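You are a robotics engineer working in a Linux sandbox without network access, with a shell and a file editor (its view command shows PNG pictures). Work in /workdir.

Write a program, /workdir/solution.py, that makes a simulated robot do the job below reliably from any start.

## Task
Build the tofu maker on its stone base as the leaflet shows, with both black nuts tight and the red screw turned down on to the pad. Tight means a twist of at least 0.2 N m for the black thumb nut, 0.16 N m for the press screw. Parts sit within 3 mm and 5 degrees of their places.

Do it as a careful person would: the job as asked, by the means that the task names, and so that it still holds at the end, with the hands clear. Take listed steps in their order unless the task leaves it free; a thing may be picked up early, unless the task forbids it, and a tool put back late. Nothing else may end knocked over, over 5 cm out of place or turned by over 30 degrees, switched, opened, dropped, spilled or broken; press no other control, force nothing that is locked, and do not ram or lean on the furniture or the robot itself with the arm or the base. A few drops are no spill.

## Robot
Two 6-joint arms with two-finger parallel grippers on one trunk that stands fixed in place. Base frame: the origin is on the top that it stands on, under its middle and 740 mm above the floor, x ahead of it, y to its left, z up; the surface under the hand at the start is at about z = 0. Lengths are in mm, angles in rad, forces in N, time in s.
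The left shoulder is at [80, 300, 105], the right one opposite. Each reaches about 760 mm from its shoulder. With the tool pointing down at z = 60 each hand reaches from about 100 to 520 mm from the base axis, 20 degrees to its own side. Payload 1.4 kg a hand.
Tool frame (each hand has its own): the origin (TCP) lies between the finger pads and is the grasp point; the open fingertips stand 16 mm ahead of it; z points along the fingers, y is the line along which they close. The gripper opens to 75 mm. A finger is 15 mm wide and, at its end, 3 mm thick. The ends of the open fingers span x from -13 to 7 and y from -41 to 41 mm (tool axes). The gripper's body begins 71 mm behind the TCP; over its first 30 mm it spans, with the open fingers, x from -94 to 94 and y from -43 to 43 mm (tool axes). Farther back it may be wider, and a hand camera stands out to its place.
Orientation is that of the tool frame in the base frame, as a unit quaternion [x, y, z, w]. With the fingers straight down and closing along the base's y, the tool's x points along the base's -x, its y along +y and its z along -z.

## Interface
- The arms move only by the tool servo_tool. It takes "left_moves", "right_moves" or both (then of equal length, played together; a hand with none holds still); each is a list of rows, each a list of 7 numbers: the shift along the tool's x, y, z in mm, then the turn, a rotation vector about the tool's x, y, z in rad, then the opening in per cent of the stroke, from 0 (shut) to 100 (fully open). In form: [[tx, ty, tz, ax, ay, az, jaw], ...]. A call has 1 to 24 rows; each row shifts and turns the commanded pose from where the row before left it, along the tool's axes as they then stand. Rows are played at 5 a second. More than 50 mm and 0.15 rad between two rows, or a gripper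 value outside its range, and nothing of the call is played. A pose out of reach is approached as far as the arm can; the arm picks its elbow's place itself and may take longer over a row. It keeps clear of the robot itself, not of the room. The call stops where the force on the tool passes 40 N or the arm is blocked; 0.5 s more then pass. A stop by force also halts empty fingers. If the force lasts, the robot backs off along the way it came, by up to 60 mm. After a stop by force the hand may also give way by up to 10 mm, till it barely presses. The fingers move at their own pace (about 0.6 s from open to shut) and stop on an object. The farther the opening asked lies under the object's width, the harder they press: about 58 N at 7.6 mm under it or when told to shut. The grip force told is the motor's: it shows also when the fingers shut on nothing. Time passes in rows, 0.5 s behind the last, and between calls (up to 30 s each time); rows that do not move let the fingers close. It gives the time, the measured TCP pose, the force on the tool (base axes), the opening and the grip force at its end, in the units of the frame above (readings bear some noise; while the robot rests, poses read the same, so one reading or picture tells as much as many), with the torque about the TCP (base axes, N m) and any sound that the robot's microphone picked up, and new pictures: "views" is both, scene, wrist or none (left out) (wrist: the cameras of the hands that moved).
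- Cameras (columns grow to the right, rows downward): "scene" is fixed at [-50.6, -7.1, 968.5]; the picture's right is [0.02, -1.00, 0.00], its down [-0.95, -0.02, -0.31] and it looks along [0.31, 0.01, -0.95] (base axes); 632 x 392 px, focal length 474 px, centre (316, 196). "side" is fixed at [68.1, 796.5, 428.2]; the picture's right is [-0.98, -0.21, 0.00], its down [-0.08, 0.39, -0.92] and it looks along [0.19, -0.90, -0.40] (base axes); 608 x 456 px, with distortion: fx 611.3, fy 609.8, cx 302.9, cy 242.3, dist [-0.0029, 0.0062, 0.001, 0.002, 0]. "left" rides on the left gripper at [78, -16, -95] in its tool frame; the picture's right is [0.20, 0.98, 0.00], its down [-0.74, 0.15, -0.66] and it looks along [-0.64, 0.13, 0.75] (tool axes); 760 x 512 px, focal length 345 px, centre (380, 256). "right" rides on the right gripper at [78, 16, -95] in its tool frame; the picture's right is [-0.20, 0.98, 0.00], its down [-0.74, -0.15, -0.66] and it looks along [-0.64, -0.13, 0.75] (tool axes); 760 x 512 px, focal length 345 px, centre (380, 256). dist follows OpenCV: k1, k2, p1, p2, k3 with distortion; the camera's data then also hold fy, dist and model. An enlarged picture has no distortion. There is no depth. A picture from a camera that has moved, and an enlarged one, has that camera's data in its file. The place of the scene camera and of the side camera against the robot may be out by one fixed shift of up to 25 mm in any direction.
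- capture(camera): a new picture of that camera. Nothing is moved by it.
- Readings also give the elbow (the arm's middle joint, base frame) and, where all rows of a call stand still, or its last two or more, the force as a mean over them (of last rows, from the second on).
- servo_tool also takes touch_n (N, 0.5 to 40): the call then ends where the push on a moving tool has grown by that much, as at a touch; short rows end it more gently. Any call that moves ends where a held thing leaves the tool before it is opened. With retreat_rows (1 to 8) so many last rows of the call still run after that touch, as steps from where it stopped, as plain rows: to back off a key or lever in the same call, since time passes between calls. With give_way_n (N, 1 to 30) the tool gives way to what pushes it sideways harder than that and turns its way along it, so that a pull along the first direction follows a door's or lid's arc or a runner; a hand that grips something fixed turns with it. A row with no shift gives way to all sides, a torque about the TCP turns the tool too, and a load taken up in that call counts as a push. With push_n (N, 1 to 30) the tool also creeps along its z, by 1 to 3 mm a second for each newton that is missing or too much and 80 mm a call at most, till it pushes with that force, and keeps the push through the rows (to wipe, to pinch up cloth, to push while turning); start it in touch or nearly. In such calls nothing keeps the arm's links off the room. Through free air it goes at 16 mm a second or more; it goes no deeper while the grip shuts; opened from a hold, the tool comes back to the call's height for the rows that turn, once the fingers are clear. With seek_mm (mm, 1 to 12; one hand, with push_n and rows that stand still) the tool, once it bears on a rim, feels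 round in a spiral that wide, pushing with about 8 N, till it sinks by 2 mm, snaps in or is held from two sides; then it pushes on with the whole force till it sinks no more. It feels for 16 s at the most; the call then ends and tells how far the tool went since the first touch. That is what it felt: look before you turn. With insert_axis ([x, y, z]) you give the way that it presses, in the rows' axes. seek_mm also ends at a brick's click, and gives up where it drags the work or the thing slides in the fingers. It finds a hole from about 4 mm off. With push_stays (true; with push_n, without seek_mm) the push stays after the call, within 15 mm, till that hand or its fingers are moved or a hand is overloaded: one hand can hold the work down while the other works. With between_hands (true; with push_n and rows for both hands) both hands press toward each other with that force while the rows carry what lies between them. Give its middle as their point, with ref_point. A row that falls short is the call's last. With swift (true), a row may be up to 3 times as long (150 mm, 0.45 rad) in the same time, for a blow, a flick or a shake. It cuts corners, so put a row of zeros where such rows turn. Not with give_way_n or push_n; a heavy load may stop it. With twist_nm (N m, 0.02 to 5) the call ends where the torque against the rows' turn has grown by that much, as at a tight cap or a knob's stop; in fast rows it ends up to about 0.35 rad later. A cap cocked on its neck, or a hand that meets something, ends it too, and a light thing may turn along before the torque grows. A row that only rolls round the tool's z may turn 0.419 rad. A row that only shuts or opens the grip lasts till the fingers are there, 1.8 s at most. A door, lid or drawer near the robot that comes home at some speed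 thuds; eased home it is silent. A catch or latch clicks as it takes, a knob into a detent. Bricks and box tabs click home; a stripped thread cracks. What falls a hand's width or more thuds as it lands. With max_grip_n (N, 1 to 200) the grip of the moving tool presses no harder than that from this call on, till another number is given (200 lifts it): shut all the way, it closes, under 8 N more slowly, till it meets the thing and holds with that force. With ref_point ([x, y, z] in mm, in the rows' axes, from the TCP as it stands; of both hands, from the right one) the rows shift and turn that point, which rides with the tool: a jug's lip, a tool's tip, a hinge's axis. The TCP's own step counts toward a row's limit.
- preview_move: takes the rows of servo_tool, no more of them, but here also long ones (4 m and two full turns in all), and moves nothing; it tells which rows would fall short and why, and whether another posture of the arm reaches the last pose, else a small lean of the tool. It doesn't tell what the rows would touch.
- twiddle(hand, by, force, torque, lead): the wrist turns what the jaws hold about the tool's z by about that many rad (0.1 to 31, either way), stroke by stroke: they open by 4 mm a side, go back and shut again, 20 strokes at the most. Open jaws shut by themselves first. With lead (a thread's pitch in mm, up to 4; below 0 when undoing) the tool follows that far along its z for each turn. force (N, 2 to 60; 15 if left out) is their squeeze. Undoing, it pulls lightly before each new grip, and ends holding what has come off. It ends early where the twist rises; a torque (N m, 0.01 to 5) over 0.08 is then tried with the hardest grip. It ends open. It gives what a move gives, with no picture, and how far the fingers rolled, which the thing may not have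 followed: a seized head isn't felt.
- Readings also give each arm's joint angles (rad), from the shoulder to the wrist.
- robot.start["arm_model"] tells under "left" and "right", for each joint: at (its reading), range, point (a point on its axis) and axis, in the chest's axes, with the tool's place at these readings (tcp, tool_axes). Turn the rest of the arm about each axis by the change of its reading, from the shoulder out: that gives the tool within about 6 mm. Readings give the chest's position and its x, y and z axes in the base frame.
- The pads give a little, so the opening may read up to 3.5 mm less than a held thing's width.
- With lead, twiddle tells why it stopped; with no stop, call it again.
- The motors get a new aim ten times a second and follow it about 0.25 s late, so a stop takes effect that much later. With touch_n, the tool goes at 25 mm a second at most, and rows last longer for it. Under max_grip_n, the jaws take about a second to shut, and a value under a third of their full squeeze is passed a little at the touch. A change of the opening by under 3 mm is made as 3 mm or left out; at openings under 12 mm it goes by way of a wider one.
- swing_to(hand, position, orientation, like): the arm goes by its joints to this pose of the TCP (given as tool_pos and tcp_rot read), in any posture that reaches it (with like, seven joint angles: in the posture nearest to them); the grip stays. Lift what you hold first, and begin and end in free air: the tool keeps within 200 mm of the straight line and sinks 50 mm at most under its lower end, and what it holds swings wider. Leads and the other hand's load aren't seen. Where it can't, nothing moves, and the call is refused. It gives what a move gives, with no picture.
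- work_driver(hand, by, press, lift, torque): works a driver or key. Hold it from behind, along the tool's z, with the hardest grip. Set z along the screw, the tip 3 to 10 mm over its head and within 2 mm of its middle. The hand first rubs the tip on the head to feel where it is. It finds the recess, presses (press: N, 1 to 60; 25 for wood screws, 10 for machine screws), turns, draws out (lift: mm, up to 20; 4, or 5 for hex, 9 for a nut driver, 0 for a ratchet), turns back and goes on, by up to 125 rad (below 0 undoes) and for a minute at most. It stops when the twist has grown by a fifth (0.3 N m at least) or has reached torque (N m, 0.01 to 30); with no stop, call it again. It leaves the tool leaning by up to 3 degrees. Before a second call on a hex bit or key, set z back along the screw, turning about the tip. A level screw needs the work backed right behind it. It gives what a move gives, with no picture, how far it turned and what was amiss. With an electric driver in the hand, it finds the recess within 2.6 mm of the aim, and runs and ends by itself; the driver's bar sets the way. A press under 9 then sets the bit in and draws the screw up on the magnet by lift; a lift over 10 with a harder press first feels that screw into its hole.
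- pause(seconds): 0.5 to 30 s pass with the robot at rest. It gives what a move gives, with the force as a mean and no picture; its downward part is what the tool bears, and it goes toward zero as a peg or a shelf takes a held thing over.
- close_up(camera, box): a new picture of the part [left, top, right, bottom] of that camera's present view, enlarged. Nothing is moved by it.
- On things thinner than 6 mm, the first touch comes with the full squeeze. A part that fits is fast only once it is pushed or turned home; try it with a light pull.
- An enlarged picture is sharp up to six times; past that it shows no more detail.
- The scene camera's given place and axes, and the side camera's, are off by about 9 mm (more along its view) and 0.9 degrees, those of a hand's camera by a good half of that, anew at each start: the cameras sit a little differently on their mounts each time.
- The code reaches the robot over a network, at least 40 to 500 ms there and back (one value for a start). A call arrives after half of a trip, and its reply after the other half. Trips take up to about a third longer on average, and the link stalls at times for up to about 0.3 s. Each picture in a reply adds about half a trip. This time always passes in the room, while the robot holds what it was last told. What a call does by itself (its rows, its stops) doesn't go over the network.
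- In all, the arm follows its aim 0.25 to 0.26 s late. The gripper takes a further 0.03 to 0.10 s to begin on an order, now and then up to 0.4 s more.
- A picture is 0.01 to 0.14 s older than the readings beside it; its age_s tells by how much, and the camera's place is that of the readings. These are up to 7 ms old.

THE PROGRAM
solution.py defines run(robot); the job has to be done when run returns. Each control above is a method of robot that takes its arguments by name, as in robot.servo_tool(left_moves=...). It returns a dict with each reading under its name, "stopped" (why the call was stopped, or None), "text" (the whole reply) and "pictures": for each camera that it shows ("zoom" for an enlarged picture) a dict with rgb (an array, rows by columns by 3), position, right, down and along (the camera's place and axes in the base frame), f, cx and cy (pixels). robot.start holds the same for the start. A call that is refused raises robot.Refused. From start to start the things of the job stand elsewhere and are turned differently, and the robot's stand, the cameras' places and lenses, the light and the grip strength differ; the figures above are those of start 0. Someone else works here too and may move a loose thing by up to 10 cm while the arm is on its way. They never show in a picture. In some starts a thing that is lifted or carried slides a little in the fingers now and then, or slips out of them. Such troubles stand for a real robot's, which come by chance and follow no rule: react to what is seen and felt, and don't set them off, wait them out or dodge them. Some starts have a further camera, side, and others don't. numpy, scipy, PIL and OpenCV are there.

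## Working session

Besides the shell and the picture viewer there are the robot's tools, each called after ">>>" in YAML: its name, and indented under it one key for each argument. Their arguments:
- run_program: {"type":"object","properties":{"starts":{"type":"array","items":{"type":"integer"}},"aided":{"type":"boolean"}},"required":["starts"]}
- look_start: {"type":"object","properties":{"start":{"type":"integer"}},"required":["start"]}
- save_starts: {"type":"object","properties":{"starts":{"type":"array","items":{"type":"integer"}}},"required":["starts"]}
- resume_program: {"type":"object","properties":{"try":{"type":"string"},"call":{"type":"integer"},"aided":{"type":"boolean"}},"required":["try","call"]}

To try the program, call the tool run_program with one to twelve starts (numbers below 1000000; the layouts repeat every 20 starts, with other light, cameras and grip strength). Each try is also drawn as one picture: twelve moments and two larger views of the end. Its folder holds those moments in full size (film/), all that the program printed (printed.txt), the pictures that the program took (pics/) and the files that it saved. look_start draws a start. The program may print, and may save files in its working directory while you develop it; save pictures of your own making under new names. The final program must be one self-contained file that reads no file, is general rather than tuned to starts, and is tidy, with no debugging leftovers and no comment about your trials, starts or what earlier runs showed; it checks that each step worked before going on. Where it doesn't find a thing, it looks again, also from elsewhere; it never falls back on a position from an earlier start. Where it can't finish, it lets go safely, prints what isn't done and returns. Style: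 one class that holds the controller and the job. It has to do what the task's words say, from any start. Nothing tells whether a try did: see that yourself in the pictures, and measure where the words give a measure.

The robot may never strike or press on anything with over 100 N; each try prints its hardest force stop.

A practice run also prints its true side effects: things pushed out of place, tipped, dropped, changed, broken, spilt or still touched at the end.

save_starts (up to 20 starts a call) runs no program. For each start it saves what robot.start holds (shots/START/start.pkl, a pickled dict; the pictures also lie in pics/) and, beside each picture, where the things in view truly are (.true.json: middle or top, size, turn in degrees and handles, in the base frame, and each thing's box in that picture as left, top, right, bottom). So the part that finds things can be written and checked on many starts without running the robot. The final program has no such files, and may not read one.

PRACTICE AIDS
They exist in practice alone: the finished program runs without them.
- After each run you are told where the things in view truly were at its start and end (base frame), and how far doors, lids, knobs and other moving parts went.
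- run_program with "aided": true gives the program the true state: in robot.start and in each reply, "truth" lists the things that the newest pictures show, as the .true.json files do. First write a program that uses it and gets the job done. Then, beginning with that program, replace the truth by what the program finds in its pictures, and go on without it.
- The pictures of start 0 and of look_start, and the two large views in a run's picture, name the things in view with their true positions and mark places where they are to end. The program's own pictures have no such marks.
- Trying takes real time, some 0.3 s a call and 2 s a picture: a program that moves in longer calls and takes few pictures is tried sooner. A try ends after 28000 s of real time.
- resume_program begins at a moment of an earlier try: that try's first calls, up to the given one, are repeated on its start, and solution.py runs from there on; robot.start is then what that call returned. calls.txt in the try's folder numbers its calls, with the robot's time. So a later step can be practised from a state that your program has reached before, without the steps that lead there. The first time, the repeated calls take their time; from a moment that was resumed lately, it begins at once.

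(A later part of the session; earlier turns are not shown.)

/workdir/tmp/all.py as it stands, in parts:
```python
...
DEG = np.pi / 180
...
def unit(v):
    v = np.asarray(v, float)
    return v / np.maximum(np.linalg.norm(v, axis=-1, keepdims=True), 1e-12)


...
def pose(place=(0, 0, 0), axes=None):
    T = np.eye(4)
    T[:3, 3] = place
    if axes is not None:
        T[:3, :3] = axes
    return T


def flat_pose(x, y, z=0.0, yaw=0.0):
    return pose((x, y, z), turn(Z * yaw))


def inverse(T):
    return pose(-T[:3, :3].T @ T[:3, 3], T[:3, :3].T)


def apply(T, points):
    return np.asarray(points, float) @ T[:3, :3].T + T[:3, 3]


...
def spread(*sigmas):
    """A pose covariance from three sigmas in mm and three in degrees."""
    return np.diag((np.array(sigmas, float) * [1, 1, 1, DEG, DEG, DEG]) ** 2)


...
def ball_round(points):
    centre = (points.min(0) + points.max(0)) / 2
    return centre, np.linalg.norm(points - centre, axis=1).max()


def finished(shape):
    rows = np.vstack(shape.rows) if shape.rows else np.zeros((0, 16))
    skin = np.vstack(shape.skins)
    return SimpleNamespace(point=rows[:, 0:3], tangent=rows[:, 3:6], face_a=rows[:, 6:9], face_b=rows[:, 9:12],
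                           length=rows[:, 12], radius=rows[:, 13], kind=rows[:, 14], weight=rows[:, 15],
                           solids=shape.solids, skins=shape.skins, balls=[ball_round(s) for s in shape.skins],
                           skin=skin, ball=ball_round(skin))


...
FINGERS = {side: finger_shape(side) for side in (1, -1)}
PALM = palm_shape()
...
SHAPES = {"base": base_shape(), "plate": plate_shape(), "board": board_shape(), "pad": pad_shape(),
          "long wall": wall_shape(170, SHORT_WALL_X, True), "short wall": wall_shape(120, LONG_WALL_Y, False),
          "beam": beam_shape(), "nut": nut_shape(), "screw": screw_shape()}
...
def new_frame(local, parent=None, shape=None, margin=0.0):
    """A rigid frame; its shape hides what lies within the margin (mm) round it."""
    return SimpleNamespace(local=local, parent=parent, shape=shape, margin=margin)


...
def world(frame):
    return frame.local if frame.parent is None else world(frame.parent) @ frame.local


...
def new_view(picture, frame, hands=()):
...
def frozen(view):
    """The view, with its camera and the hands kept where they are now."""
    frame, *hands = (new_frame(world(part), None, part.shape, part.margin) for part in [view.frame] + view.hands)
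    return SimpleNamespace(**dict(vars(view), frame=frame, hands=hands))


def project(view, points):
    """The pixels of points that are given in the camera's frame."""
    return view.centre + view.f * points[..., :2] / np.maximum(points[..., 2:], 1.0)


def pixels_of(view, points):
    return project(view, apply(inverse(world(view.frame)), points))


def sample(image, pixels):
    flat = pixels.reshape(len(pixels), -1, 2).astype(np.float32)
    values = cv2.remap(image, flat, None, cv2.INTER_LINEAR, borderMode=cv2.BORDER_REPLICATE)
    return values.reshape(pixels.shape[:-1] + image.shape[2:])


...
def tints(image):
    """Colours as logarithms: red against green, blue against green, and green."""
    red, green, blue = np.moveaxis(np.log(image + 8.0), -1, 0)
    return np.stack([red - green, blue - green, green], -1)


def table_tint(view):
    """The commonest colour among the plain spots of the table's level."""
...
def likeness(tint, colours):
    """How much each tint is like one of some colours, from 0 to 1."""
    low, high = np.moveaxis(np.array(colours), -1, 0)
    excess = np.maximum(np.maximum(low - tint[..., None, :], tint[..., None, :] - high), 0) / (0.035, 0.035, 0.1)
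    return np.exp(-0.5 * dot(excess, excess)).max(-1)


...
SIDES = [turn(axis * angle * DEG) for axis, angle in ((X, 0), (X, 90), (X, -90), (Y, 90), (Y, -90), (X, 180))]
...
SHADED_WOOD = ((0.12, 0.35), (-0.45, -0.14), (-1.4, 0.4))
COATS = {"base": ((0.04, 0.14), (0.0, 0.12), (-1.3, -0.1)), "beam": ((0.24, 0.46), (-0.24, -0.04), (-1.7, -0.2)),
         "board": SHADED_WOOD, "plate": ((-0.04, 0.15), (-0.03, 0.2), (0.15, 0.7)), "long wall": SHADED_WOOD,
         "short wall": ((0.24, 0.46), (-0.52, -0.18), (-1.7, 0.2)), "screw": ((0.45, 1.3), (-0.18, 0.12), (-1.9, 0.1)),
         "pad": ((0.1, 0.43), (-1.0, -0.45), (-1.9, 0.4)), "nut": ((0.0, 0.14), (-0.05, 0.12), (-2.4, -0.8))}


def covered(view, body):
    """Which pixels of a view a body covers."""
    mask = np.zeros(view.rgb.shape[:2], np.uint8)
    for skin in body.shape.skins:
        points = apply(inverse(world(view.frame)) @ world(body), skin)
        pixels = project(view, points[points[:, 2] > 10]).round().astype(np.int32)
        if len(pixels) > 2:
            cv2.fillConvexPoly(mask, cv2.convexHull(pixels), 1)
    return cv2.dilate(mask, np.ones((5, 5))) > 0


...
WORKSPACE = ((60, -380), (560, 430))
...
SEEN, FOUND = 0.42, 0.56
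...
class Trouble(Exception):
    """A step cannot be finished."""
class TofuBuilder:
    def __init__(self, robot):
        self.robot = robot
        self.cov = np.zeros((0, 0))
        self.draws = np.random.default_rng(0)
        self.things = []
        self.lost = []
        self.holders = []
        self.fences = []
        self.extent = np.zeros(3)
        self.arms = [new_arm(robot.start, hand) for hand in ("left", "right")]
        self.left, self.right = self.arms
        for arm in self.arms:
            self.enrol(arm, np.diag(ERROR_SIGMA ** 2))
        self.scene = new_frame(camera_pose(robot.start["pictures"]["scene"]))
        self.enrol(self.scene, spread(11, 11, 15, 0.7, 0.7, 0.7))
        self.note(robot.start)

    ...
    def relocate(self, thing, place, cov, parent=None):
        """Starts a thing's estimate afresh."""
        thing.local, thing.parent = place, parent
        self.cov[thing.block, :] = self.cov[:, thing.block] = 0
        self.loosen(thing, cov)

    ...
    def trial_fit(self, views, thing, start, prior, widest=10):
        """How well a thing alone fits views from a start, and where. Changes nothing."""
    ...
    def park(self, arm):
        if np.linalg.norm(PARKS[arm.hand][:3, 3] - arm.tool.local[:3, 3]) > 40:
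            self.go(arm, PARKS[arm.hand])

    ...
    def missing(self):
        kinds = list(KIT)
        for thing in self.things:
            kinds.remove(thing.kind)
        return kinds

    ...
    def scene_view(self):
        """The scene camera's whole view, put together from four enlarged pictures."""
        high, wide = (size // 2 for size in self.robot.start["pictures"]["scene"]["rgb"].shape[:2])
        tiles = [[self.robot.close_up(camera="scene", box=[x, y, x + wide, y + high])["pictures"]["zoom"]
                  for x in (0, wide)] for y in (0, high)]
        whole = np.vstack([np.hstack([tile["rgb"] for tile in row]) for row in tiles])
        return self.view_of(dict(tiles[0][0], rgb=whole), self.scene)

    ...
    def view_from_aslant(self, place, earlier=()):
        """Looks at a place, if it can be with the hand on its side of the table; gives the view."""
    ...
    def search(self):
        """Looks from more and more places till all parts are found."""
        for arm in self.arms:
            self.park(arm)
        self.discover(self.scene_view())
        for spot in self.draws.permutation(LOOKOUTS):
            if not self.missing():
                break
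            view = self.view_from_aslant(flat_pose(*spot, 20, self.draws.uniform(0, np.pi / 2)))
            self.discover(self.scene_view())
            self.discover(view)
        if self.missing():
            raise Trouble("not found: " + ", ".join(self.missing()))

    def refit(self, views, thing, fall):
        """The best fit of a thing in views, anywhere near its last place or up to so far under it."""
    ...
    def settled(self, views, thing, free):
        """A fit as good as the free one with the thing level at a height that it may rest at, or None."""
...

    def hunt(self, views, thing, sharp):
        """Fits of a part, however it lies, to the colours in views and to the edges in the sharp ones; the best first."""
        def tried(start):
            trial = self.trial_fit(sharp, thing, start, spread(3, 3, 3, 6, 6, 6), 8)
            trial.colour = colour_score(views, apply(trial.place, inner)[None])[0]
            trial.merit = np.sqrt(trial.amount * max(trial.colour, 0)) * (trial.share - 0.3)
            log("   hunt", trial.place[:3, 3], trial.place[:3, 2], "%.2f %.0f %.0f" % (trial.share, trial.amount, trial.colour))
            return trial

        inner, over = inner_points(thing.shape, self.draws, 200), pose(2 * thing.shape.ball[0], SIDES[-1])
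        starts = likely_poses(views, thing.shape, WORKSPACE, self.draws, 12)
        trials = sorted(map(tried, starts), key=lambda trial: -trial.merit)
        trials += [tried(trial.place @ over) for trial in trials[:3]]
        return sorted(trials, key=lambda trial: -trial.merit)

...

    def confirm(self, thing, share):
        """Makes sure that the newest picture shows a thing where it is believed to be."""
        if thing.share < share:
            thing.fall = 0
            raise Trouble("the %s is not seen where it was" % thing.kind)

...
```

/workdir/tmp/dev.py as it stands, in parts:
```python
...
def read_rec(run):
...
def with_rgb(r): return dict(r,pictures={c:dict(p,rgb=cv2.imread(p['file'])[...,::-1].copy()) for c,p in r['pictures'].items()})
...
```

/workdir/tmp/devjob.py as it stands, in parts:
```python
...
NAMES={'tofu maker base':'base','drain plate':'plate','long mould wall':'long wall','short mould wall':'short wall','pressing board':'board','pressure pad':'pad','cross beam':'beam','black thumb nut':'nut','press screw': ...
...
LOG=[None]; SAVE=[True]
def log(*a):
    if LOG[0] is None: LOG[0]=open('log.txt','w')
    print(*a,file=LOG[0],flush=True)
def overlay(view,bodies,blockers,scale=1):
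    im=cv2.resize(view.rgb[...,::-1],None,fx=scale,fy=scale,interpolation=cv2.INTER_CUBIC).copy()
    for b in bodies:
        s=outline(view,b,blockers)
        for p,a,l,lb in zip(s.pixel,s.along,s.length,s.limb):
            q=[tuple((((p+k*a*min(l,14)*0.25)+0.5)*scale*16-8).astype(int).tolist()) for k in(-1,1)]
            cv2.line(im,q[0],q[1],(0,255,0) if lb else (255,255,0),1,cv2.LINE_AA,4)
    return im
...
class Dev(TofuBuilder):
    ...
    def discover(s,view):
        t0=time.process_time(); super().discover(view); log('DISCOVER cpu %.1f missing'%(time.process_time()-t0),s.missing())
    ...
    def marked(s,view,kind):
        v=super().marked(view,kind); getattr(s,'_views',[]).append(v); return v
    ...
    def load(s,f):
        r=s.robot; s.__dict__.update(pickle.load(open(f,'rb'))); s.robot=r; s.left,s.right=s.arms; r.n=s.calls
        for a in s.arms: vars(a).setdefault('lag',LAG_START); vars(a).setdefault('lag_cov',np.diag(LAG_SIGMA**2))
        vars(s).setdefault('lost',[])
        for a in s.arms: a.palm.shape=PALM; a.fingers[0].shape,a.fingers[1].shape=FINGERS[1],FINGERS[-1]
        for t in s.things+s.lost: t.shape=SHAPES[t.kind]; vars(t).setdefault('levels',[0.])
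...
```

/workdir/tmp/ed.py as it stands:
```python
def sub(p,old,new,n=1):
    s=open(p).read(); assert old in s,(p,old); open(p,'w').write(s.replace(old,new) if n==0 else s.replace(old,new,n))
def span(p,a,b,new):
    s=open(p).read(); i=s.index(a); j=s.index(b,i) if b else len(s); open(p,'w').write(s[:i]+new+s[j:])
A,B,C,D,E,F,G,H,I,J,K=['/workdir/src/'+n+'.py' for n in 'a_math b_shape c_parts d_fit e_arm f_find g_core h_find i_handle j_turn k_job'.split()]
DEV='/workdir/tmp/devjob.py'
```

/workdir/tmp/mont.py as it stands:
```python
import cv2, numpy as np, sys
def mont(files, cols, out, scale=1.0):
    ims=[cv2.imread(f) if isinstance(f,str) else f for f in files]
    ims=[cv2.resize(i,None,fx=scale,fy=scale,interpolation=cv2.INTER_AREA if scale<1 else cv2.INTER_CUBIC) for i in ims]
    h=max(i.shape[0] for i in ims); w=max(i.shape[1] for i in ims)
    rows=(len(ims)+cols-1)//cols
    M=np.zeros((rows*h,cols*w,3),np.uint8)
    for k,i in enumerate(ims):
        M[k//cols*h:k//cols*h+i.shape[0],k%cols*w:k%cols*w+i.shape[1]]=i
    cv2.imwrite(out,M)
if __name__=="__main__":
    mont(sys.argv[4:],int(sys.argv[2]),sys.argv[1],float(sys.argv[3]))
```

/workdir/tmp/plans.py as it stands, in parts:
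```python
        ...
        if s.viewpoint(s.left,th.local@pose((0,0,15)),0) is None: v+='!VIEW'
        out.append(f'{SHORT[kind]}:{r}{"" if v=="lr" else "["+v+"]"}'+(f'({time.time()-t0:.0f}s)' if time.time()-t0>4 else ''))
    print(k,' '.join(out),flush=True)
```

```bash
cd /workdir/tmp && cat > hunt.py <<'EOF'
from dev import *
SAVE[0]=False; LOG[0]=open('/dev/null','w')
def mkview(d):
    pic=dict(rgb=d['rgb'],f=d['f'],cx=d['centre'][0]+0.5,cy=d['centre'][1]+0.5)
    shapes=[FINGERS[1],FINGERS[-1],PALM]*2
    return new_view(pic,new_frame(d['cam']),[new_frame(T,None,sh,1.5) for T,sh in zip(d['hands'],shapes)])
def case(f):
    d=pickle.load(open(f,'rb')); s=Dev.__new__(Dev); s.robot=SimpleNamespace(n=0,truth=d['truth']); s.draws=np.random.default_rng(0)
    s.things=[]; s.holders=[]
    for k,T in d['things']: t=new_frame(T,None,SHAPES[k],0.5); t.kind=k; s.things.append(t)
    thing=new_frame(d['last'],None,SHAPES[d['kind']],0.5); thing.kind=d['kind']; thing.levels=[0.]
    return s,thing,[mkview(v) for v in d['views']],d
def truth_of(s,thing,d):
    ts=[t for t in d['truth'] if NAMES.get(t['name'])==thing.kind]
    known=[apply(t.local,t.shape.ball[0]) for t in s.things if t.kind==thing.kind]
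    ts=[t for t in ts if all(np.linalg.norm(k[:2]-t['centre'][:2])>8 for k in known)]
    return ts
def show(view,s,thing,places,scale=0.5):
    bs=[new_frame(p,None,thing.shape) for p in places]
    im=overlay(view,bs,s.things+bs[:1]); e=np.clip(view.evidence*128+128,0,255).astype(np.uint8)
    im=np.hstack([im,np.dstack([e]*3)]); k=scale*1520/im.shape[1]
    return cv2.resize(im,None,fx=k,fy=k,interpolation=cv2.INTER_AREA)
EOF
grep -h "DROP\|LEAD\|FOUND" ../runs/033_start[06]/log.txt | cut -c1-120 | sed 's/array//g; s/np.float64//'; ls ../runs/033_start[06]/h*.pkl
cat > t2.py <<'EOF'
from hunt import *
ims=[]
for f in sys.argv[1:]:
    s,thing,views,d=case('/workdir/runs/033_start'+f+'.pkl')
    views=[s.marked(v,thing.kind) for v in views]
    r=s.hunt(views[:1],thing,views[:1]); ims.append(show(views[0],s,thing,[t.place for t in r[:1]]))
    r=s.hunt(views,thing,views[1:]); ims.append(show(views[1],s,thing,[t.place for t in r[:1]]))
    print(f,thing.kind,truth_of(s,thing,d)[:1],[(round(t.share,2),int(t.colour)) for t in r])
mont(ims,2,'m.png')
EOF
```

```text
DROP short wall 2 [ 400.7 -154.7   92.3]
LEAD 1 (([ 360.6, -140.4,    4.5]), ([0.1, 1. , 0. ]), (0.79))
LEAD 2 (([286.3,  29. ,  64.5]), ([-0. , -0.4,  0.9]), (0.33))
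LEAD 1 (([ 230. , -415.3,    8.6]), ([-0.,  1., -0.]), (0.45))
LEAD 2 (([  97.6, -401.4,  172.1]), ([ 0.2,  1. , -0. ]), (0.18))
LEAD 1 (([ 359.9, -140.8,    5.8]), ([0.1, 1. , 0. ]), (0.82))
LEAD 2 (([279.3, -60.2,  88.3]), ([0.7, 0.7, 0.2]), (0.07))
DROP nut 2 [344.8 -38.3  69.9]
LEAD 1 (([ 542.8, -207.4,   20.7]), ([-0.7, -0. ,  0.7]), (0.37))
LEAD 2 (([ 527.1, -214.6,   32.5]), ([ 0.7,  0.6, -0.4]), (0.34))
LEAD 1 None
LEAD 1 (([ 542.8, -215.4,   14.2]), ([-0.2,  0.5,  0.8]), (0.42))
LEAD 2 (([ 533.9, -203.5,   27.6]), ([ 0.4, -0.9, -0.3]), (0.31))
DROP screw 0 [363.7 -32.4  61.8]
LEAD 1 (([282.6, 112.6,  35.8]), ([-0.4, -0.9, -0.2]), (0.71))
LEAD 2 (([281. , 113.3,  37.6]), ([-0.3, -0.9, -0.3]), (0.66))
LEAD 3 (([281.3, 113.4,  37.2]), ([-0.3, -0.9, -0.3]), (0.66))
FOUND screw [281.3 113.4  37.2] z axis [-0.35, -0.9, -0.25] 0.66 (1 -0 8 tilt105)
DROP pad 0 [ 258.  -150.5   81.5]
LEAD 1 (([ 259.1, -147.2,    8.6]), ([-0.1,  0. ,  1. ]), (0.75))
LEAD 2 (([ 255.2, -141.9,   15.6]), ([ 0.1, -0.8,  0.5]), (0.4))
LEAD 3 (([ 256.2, -147.9,   11.8]), ([-0.,  0.,  1.]), (0.8))
FOUND pad [ 256.2 -147.9   11.8] z axis [-0.0, 0.0, 1.0] 0.80 (1 0 -0)
DROP long wall 0 [350.  -58.   77.7]
LEAD 1 (([283.3,  39.5,  58.5]), ([-0.9, -0.4, -0.3]), (0.37))
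LEAD 2 (([209.6,   3.8,  57.2]), ([0.7, 0.7, 0. ]), (0.22))
LEAD 1 (([ 149.8, -371.7,  134.2]), ([ 0.2,  0.8, -0.6]), (0.43))
LEAD 2 (([ 151.9, -360.2,  161.5]), ([-0.2,  0.8, -0.5]), (0.26))
LEAD 1 (([252.8, -59. , 149.1]), ([-0.1,  0.7, -0.7]), (0.35))
DROP nut 0 [214.4 -92.8 105.2]
LEAD 1 None
LEAD 1 None
LEAD 1 (([537.3, -91.8,  21.5]), ([-0.8, -0.4,  0.4]), (0.34))
DROP pad 2 [178.7 -74.   90.6]
LEAD 1 (([153. , -64.8,  10.4]), ([ 1. , -0.2,  0.1]), (0.73))
LEAD 2 (([152. , -63.6,  13.1]), ([ 1. , -0.2,  0.1]), (0.72))
LEAD 3 (([152. , -63.9,  12.9]), ([ 1. , -0.2,  0.1]), (0.73))
FOUND pad [152.  -63.9  12.9] z axis [0.97, -0.22, 0.12] 0.73 (2 0 4 tilt83)
DROP short wall 0 [214.8 -60.5 112.5]
LEAD 1 (([130.6,  56.1, 142.9]), ([ 0.5,  0.4, -0.8]), (0.08))
LEAD 1 (([247.1, -45. ,   6.2]), ([-0.9,  0.4, -0. ]), (0.87))
LEAD 2 (([286.9,  95.2,  94.7]), ([ 0.8, -0.6, -0.1]), (0.12))
DROP long wall 0 [ 254.5 -100.3   84.9]
LEAD 1 (([ 185.8, -153. ,   72.8]), ([ 0.3, -0.9,  0.1]), (0.51))
LEAD 2 (([ 127.5, -272.2,  125.8]), ([ 0. , -0.8,  0.5]), (0.51))
LEAD 3 (([ 326.1, -212. ,  223.9]), ([-0.7, -0.6, -0.4]), (0.1))
LEAD 1 (([ 188.2, -356.7,  198. ]), ([ 0.2,  0.9, -0.3]), (0.44))
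LEAD 2 (([224.1, -10.7, 176.3]), ([-0.2, -0.1, -1. ]), (0.27))
LEAD 1 (([ 169.5, -212.9,   94.2]), ([ 0.8, -0.6,  0.3]), (0.07))
DROP nut 2 [382.  -40.2  90.6]
LEAD 1 (([214.4, 389.9, 104.5]), ([ 0. , -0.2, -1. ]), (0.12))
LEAD 1 (([ 535.6, -151.7,   23.6]), ([-0.6,  0.5,  0.5]), (0.36))
LEAD 2 (([ 536.2, -139.2,   25.1]), ([-0.7, -0.5,  0.5]), (0.3))
DROP board 1 [330.6 166.2 140.8]
LEAD 1 (([216.3, -26.2,   8.1]), ([0., 0., 1.]), (0.45))
LEAD 2 (([326.2,  59.7, 152.4]), ([-0.7, -0.6,  0.4]), (0.14))
LEAD 1 (([ 204.5, -187.5,  107.3]), ([0. , 0.4, 0.9]), (0.41))
LEAD 2 (([  88.9, -322. ,  194.1]), ([ 0.1,  0.7, -0.7]), (0.61))
LEAD 3 (([ 271.7, -231.4,  189.5]), ([-0.2, -0.4, -0.9]), (0.13))
LEAD 1 (([233.4, 170.6, 198.4]), ([ 0.3, -0.8,  0.5]), (0.32))
../runs/033_start0/h0028.pkl
../runs/033_start0/h0032.pkl
../runs/033_start0/h0034.pkl
../runs/033_start0/h0054.pkl
../runs/033_start0/h0055.pkl
../runs/033_start0/h0061.pkl
../runs/033_start0/h0082.pkl
../runs/033_start0/h0108.pkl
../runs/033_start0/h0126.pkl
../runs/033_start0/h0132.pkl
../runs/033_start0/h0133.pkl
../runs/033_start0/h0150.pkl
../runs/033_start0/h0151.pkl
../runs/033_start0/h0154.pkl
../runs/033_start6/h0038.pkl
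../runs/033_start6/h0060.pkl
../runs/033_start6/h0062.pkl
../runs/033_start6/h0082.pkl
../runs/033_start6/h0086.pkl
../runs/033_start6/h0088.pkl
../runs/033_start6/h0105.pkl
../runs/033_start6/h0111.pkl
../runs/033_start6/h0131.pkl
../runs/033_start6/h0137.pkl
../runs/033_start6/h0139.pkl
```

```bash
cd /workdir/tmp && OMP_NUM_THREADS=1 python3 t2.py 0/h0028 0/h0054 6/h0082 6/h0131 | cut -c1-330
```

```text
0/h0028 short wall [{'name': 'short mould wall', 'centre': [363.0, -111.0, 6.0], 'size': [120.0, 12.0, 60.0], 'yaw': -8.0, 'tilt': 90, 'foot_top_z': [0.0, 12.0]}] [(np.float64(0.1), 302), (np.float64(0.08), 419), (np.float64(0.08), 1742), (np.float64(0.07), 4951), (np.float64(0.12), 5857), (np.float64(0.08), 4944), (np.float64(0
0/h0054 nut [{'name': 'black thumb nut', 'centre': [223.0, -21.0, 12.0], 'size': [26.0, 26.0, 16.0], 'yaw': 26.0, 'tilt': 90, 'foot_top_z': [-5.0, 29.0]}] [(np.float64(0.41), 19), (np.float64(0.32), 18), (0.0, -4), (0.0, -6), (np.float64(0.29), 17), (np.float64(0.27), 15), (np.float64(0.25), 17), (np.float64(0.26), 20), (np.floa
6/h0082 long wall [{'name': 'long mould wall', 'centre': [315.0, -135.0, 21.0], 'size': [170.0, 12.0, 60.0], 'yaw': 23.0, 'tilt': 92, 'foot_top_z': [0.0, 41.0]}] [(np.float64(0.07), -939), (np.float64(0.19), -6919), (np.float64(0.16), 2299), (np.float64(0.17), 5785), (np.float64(0.15), 11476), (np.float64(0.08), 11424), (np.floa
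6/h0131 board [{'name': 'pressing board', 'centre': [326.0, 165.0, 61.0], 'size': [148.0, 59.0, 40.0], 'yaw': -76.0, 'tilt': 1, 'foot_top_z': [40.0, 82.0]}] [(np.float64(0.34), 130), (np.float64(0.31), 62), (np.float64(0.26), -354), (np.float64(0.07), -3), (np.float64(0.27), -45), (np.float64(0.17), -90), (np.float64(0.36), -377
```

View /workdir/tmp/m.png

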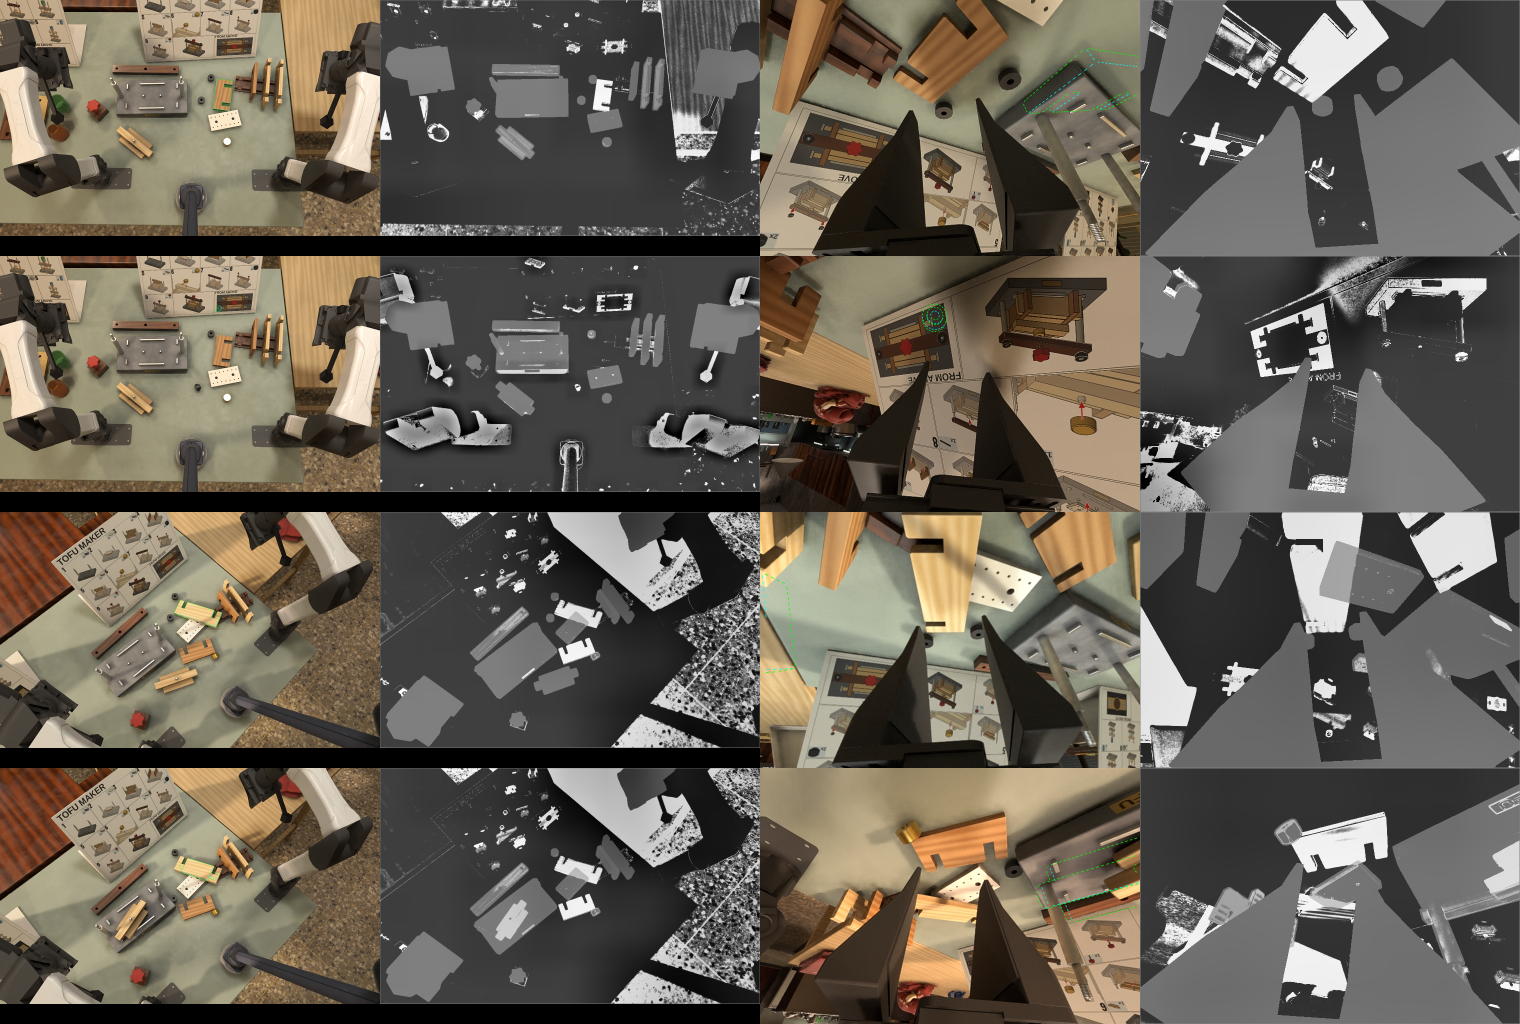

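```bash
cd /workdir/tmp && cat > e3.py <<'EOF'
from ed import *
sub(F,'"base": ((0.04, 0.14), (0.0, 0.12), (-1.3, -0.1))','"base": ((0.02, 0.12), (0.03, 0.12), (-0.7, 0.0))')
sub(F,'"nut": ((0.0, 0.14), (-0.05, 0.12), (-2.4, -0.8))','"nut": ((0.0, 0.14), (-0.05, 0.12), (-2.4, -0.7))')
span(F,"def covered(view, body):",None,'''def covered(view, shape, place):
    """Which pixels of a view a shape covers."""
    mask = np.zeros(view.rgb.shape[:2], np.uint8)
    for skin in shape.skins:
        points = apply(inverse(world(view.frame)) @ place, skin)
        pixels = project(view, points[points[:, 2] > 10]).round().astype(np.int32)
        if len(pixels) > 2:
            cv2.fillConvexPoly(mask, cv2.convexHull(pixels), 1)
    return cv2.dilate(mask, np.ones((5, 5))) > 0


def colour_evidence(view, kind, known):
    """For each pixel, how much its colour speaks for or against a part other than the known (kind, pose) pairs."""
    table = table_tint(view)
    if table is None:
        return np.zeros(view.rgb.shape[:2], np.float32)
    tint = tints(view.smooth) - table
    evidence = (1.5 * likeness(tint, [COATS[kind]]) - 0.5).astype(np.float32)
    for other, place in known:
        mask = covered(view, SHAPES[other], place)
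        evidence[mask] = np.maximum(evidence[mask], 0) * (1 - likeness(tint[mask], [COATS[other]]))
    for part in view.hands:
        evidence[covered(view, part.shape, world(part))] = 0
    evidence[[0, -1]] = evidence[:, [0, -1]] = 0
    return evidence


def colour_score(views, shape, poses):
    """How much of the views' evidence a shape covers at each of many poses; evidence against it in one view outweighs
    that for it in the others."""
    points = shape.inner @ np.swapaxes(poses[:, :3, :3], 1, 2) + poses[:, None, :3, 3]
    values = np.array([sample(view.evidence, pixels_of(view, points)) for view in views])
    rays = np.array([unit(world(view.frame)[:3, 3] - points.mean(1)) for view in views])
    rays = np.einsum("vni,nij->vnj", rays, poses[:, :3, :3]) / shape.inner.std(0)
    areas = np.linalg.norm(rays, axis=2) * shape.inner.std(0).min()
    low = points[..., 2].min(1)
    values = np.where(values.min(0) < -0.3, values.min(0), values)
    return (values.mean(2) * areas).mean(0) - np.maximum(low / 1000, -low / 30)


def likely_poses(views, shape, region, draws, count):
    """A few poses, drawn at random within a region and bred on, in which a shape covers the views' evidence."""
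    middle, size = shape.ball
    spots = draws.uniform((*region[0], 0), (*region[1], 1), (200000, 3))
    spots[:, 2] = 140 * spots[:, 2] ** 2
    values = np.array([sample(view.evidence, pixels_of(view, spots.reshape(-1, 100, 3))).ravel() for view in views])
    odds = np.maximum(values.mean(0), 0) ** 2 * (values.min(0) > -0.3) + 1e-9
    tilts = draws.normal(size=(6000, 3)) * draws.exponential(0.15, (6000, 1))
    turns = Rotation.from_rotvec(draws.uniform(0, 2 * np.pi, (6000, 1)) * Z) * Rotation.from_rotvec(tilts)
    turns = turns.as_matrix() @ draws.choice(SIDES, 6000)
    spots = draws.choice(spots, 6000, p=odds / odds.sum())
    flock = poses_from(turns, spots - np.einsum("nij,nj->ni", turns, draws.choice(shape.inner, 6000)))
    flock = flock[np.argsort(-colour_score(views, shape, flock))]
    for kept, jitter in zip((300, 250, 200, 150, 100, 100, 100, 100), np.geomspace(0.25, 0.03, 8)):
        steps = draws.normal(size=(kept, 20, 6)) * jitter * np.linspace(0, 1.5, 20)[:, None]
        steps = steps.reshape(-1, 6) * np.repeat([min(size, 50), 1], 3)
        brood = poses_from(Rotation.from_rotvec(steps[:, 3:]).as_matrix(), middle + steps[:, :3]) @ pose(-middle)
        brood = np.repeat(flock[:kept], 20, axis=0) @ brood
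        scores = colour_score(views, shape, brood).reshape(kept, 20)
        flock = brood[scores.argmax(1) + 20 * np.arange(kept)][np.argsort(-scores.max(1))]
    picks = []
    for place in flock:
        if len(picks) < count and not any(same_lie(shape, place, other) for other in picks):
            picks.append(place)
    return picks


def poses_from(turns, places):
    poses = np.tile(np.eye(4), (len(turns), 1, 1))
    poses[:, :3, :3], poses[:, :3, 3] = turns, places
    return poses


def same_lie(shape, a, b):
    """Tells whether a shape lies much the same at two poses; a small one is round."""
    middle, size = shape.ball
    return (np.linalg.norm(apply(a, middle) - apply(b, middle)) < min(0.5 * size, 12) and a[:3, 2] @ b[:3, 2] > 0.93
            and (size < 50 or abs(a[:3, 0] @ b[:3, 0]) > 0.98))
''')
sub(B,'''    skin = np.vstack(shape.skins)
''','''    skin = np.vstack(shape.skins)
    points = np.random.default_rng(0).uniform(skin.min(0), skin.max(0), (2000, 3))
    inner = points[np.any([(points @ planes[:, :3].T + planes[:, 3]).max(1) < 0 for planes in shape.solids], axis=0)]
''')
sub(B,"skin=skin, ball=ball_round(skin))","skin=skin, inner=inner[:100], ball=ball_round(skin))")
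span(H,"    def hunt(self","    def confirm(self",'''    def known(self):
        return [(thing.kind, world(thing)) for thing in self.things]

    def marked(self, view, kind):
        """A view kept as it is now, with its evidence for a part of a kind."""
        view = frozen(view)
        view.evidence = colour_evidence(view, kind, self.known())
        return view

    def hunt(self, views, sharp, thing, region):
        """Fits of a part, however it lies, to the colours in views and to the edges in the sharp ones; the best first."""
        def tried(start):
            trial = self.trial_fit(sharp, thing, start, spread(3, 3, 3, 6, 6, 6), 8)
            trial.colour = colour_score(views, thing.shape, trial.place[None])[0]
            trial.merit = np.sqrt(trial.amount * max(trial.colour + 0.1, 0)) * (trial.share - 0.3)
            log("   hunt", trial.place[:3, 3], trial.place[:3, 2], "%.2f %.0f %.2f" % (trial.share, trial.amount, trial.colour))
            return trial

        starts = likely_poses(views, thing.shape, region, self.draws, 12 if thing.shape.ball[1] > 30 else 24)
        trials = sorted(map(tried, starts), key=lambda trial: -trial.merit)
        trials += [tried(trial.place @ pose(2 * thing.shape.ball[0], SIDES[-1])) for trial in trials[:3]]
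        return sorted(trials, key=lambda trial: -trial.merit)

    def follow_lead(self, scene, thing, spot):
        """Looks at a spot from three sides for a lost part; gives its fit, or None."""
        views, best, region = [], None, spot[:2] + np.array([[-1], [1]]) * (thing.shape.ball[1] + 50)
        while len(views) < 3:
            views.append(self.marked(self.view_from_aslant(pose(spot), views), thing.kind))
            best = self.hunt([scene] + views, views, thing, region)[0]
            log("LEAD", len(views), best.place[:3, 3], best.place[:3, 2], "%.2f %.0f %.2f" % (best.share, best.amount, best.colour))
            if best.share < 0.35 and best.colour < 0.2:
                return None
            spot = apply(best.place, thing.shape.ball[0])
        return (self.settled(views, thing, best) or best) if best.share > FOUND - 0.04 else None

    def leads(self, scene, thing):
        """The spots at which the scene camera shows something like a lost part that was not there at first."""
        before = cv2.dilate(colour_evidence(self.first_scene, thing.kind, self.first_known), np.ones((5, 5)))
        scene.evidence = np.minimum(scene.evidence, 1 - np.maximum(before, 0))
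        spots = []
        for trial in self.hunt([scene], [scene], thing, WORKSPACE):
            spot = apply(trial.place, thing.shape.ball[0])
            if trial.colour > 0.1 and all(np.linalg.norm(spot - other) > 60 for other in spots):
                spots.append(spot)
        return spots[:3]

    def recover(self, thing):
        """Finds a part that fell or was moved."""
        for arm in self.arms:
            self.park(arm)
        scene = self.marked(self.scene_view(), thing.kind)
        for spot in self.leads(scene, thing) + [np.minimum(thing.local[:3, 3], (np.inf, np.inf, 40))]:
            best = self.follow_lead(scene, thing, spot)
            if best:
                self.relocate(thing, best.place, spread(2, 2, 1, 1, 1, 2))
                thing.fall, thing.misses, thing.checked, thing.placed = None, 0, True, False
                self.lost = [other for other in self.lost if other is not thing]
                self.things.append(thing)
                return
        raise Trouble("the %s is not found" % thing.kind)

''')
sub(H,'''        self.discover(self.scene_view())
        for spot in self.draws''','''        self.first_scene = self.scene_view()
        self.discover(self.first_scene)
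        self.first_scene = frozen(self.first_scene)
        for spot in self.draws''')
sub(H,'''            raise Trouble("not found: " + ", ".join(self.missing()))
''','''            raise Trouble("not found: " + ", ".join(self.missing()))
        self.first_known = self.known()
''')
sub(G,"        self.extent = np.zeros(3)\n","        self.extent = np.zeros(3)\n        self.first_scene, self.first_known = None, []\n")
EOF
python3 e3.py && cat >> hunt.py <<'EOF'
def first(s,run,views):
    rec=read_rec(run); z=[with_rgb(e[2])['pictures']['zoom'] for e in rec if e[0]=='close_up'][:4]
    whole=np.vstack([np.hstack([z[0]['rgb'],z[1]['rgb']]),np.hstack([z[2]['rgb'],z[3]['rgb']])])
    s.first_scene=new_view(dict(z[0],rgb=whole),views[0].frame,views[0].hands)
    s.first_known=[(NAMES[t['name']],flat_pose(t['centre'][0]+2,t['centre'][1],t['foot_top_z'][0],t['yaw']*DEG)) for t in rec[0][2]['truth'] if t['name'] in NAMES]
EOF
cat > t3.py <<'EOF'
from hunt import *
seen=set()
for f in sorted(glob.glob('/workdir/runs/'+sys.argv[1]+'/h*.pkl')):
    s,thing,views,d=case(f); key=(f.split('/')[-2],tuple(d['last'][:3,3]))
    new=key not in seen; seen.add(key)
    ts=truth_of(s,thing,d); first(s,f.split('/')[-2],views)
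    views=[s.marked(v,thing.kind) for v in views]; t0=time.time()
    spots=s.leads(views[0],thing)
    dist=lambda p:min([np.linalg.norm(p[:2]-t['centre'][:2]) for t in ts]+[999])
    if not new: continue
    line=f"{f[22:-4]:14s}{thing.kind:10s} {[(t['centre'],t.get('tilt',0)) for t in ts][:1]} leads {[int(dist(p)) for p in spots]}"
    if spots and len(views)>1:
        spot=spots[0]; b=s.hunt(views,views[1:],thing,spot[:2]+np.array([[-1],[1]])*(thing.shape.ball[1]+50))[0]
        line+=f" | {len(views)-1}v off {dist(apply(b.place,thing.shape.ball[0])):.0f} tilt {np.arccos(b.place[2,2])/DEG:.0f} {b.share:.2f} {b.amount:.0f} c{b.colour:.2f}"
    print(line.replace('.0,',',').replace('.0]',']'),f'{time.time()-t0:.0f}s',flush=True)
EOF
sed -i 's/    spots=s.leads(views\[0\],thing)/    if not new: continue\n    spots=s.leads(views[0],thing)/' t3.py
(OMP_NUM_THREADS=1 python3 t3.py '033_start[0-2]' > o1.txt 2>&1 &  OMP_NUM_THREADS=1 python3 t3.py '033_start[3-9]' > o2.txt 2>&1; OMP_NUM_THREADS=1 python3 t3.py '033_start10' >> o2.txt 2>&1; wait); cat o1.txt o2.txt
```

```text
t0/h0028      short wall [([363, -111, 6], 90)] leads [0] | 2v off 1 tilt 90 0.82 231 c0.76 3s
t0/h0054      nut        [([223, -21, 12], 90)] leads [2] | 2v off 3 tilt 76 0.00 0 c0.21 2s
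t0/h0082      screw      [([268, 82, 28], 105)] leads [0, 21, 58] | 3v off 1 tilt 105 0.66 148 c0.07 3s
t0/h0108      pad        [([255, -148, 20], 0)] leads [4] | 3v off 1 tilt 0 0.82 86 c0.62 3s
t0/h0126      long wall  [([312, -75, 18], 90)] leads [4] | 2v off 1 tilt 90 0.90 157 c0.66 3s
t0/h0150      nut        [([223, -12, 12], 90)] leads [5, 94] | 1v off 2 tilt 34 0.00 0 c0.36 2s
t1/h0035      nut        [([205, -31, 8], 0)] leads [470, 217] | 2v off 508 tilt 97 0.00 0 c0.14 2s
t1/h0067      screw      [([279, -58, 47], 180)] leads [18, 34] | 2v off 28 tilt 113 0.14 14 c-0.38 3s
t1/h0090      long wall  [([324, -269, 41], 17)] leads [2] | 1v off 198 tilt 82 0.00 0 c0.16 2s
t1/h0119      pad        [([312, -33, 8], 180)] leads [] 1s
t1/h0141      short wall [([367, -109, 6], 90)] leads [2, 18] | 3v off 1 tilt 90 0.84 370 c0.79 4s
t1/h0167      nut        [([434, -59, 12], 90)] leads [3] | 3v off 1 tilt 46 0.76 83 c0.80 2s
t2/h0038      nut        [([366, 174, 40], 0)] leads [390] | 3v off 444 tilt 28 0.00 0 c0.25 2s
t2/h0060      pad        [([195, -73, 8], 0)] leads [] 1s
t2/h0079      long wall  [([309, -62, 21], 82)] leads [2] | 2v off 5 tilt 91 0.00 0 c0.30 2s
t2/h0100      short wall [([238, 169, 6], 90)] leads [1] | 3v off 0 tilt 91 0.83 357 c0.82 4s
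t2/h0124      screw      [([300, 368, 20], 90)] leads [1, 62] | 3v off 0 tilt 89 0.59 143 c0.55 3s
t2/h0139      nut        [([314, -46, 9], 11)] leads [529] | 2v off 587 tilt 153 0.00 0 c0.33 2s
t3/h0035      nut        [([337, 202, 44], 90)] leads [620, 638] | 2v off 684 tilt 160 0.00 0 c0.33 2s
t3/h0062      plate      [([361, 140, 47], 1)] leads [5] | 1v off 12 tilt 157 0.00 0 c0.41 1s
t3/h0093      pad        [([255, 164, 14], 83)] leads [3] | 3v off 3 tilt 83 0.73 94 c0.59 3s
t3/h0135      screw      [([220, 97, 20], 90)] leads [5, 57] | 3v off 45 tilt 86 0.16 30 c-0.08 3s
t3/h0157      short wall [([298, -223, 41], 28)] leads [3] | 3v off 2 tilt 28 0.82 160 c0.18 3s
t4/h0031      beam       [([169, -32, 17], 176)] leads [1] | 2v off 0 tilt 4 0.85 264 c0.50 3s
t4/h0066      screw      [([349, 182, 46], 73)] leads [12] | 1v off 38 tilt 83 0.32 17 c0.03 2s
t4/h0089      short wall [([250, -43, 18], 90)] leads [3] | 1v off 3 tilt 95 0.00 0 c0.46 2s
t4/h0113      long wall  [([225, -352, 6], 90)] leads [288, 332] | 2v off 291 tilt 94 0.00 0 c0.19 2s
t4/h0138      nut        [([302, -188, 12], 90)] leads [3, 589, 558] | 3v off 6 tilt 113 0.00 0 c0.15 2s
t6/h0038      pad        [([158, -66, 14], 83)] leads [2] | 3v off 2 tilt 83 0.71 91 c0.50 4s
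t6/h0060      short wall [([217, -34, 6], 90)] leads [2] | 1v off 3 tilt 90 0.85 119 c0.90 2s
t6/h0082      long wall  [([315, -135, 21], 92)] leads [2] | 3v off 2 tilt 91 0.85 176 c0.45 3s
t6/h0105      nut        [([297, 5, 8], 0)] leads [11, 127] | 1v off 18 tilt 163 0.00 0 c0.19 2s
t6/h0131      board      [([326, 165, 61], 1)] leads [2] | 2v off 12 tilt 8 0.96 12 c0.34 2s
t9/h0034      pad        [([221, -149, 8], 180)] leads [] 1s
t9/h0050      screw      [([294, -159, 38], 171)] leads [17, 37] | 1v off 18 tilt 89 0.39 19 c0.47 2s
t9/h0077      nut        [([315, 0, 8], 180)] leads [2, 465, 351] | 2v off 6 tilt 135 0.00 0 c0.12 2s
t9/h0100      long wall  [([261, -55, 18], 90)] leads [165] | 1v off 337 tilt 83 0.39 58 c0.43 2s
t10/h0027     long wall  [([421, -132, 6], 90)] leads [2, 23] | 3v off 2 tilt 90 0.87 287 c0.59 4s
t10/h0060     pad        [([164, -75, 14], 90)] leads [1] | 3v off 1 tilt 90 0.65 77 c0.30 4s
t10/h0093     screw      [([181, -133, 20], 90)] leads [1, 6] | 3v off 1 tilt 90 0.68 164 c0.61 3s
t10/h0117     pad        [([148, -70, 14], 90)] leads [1] | 3v off 1 tilt 91 0.77 95 c0.50 3s
t10/h0136     plate      [([352, 99, 47], 1)] leads [7] | 1v off 10 tilt 20 0.00 0 c0.43 2s
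```

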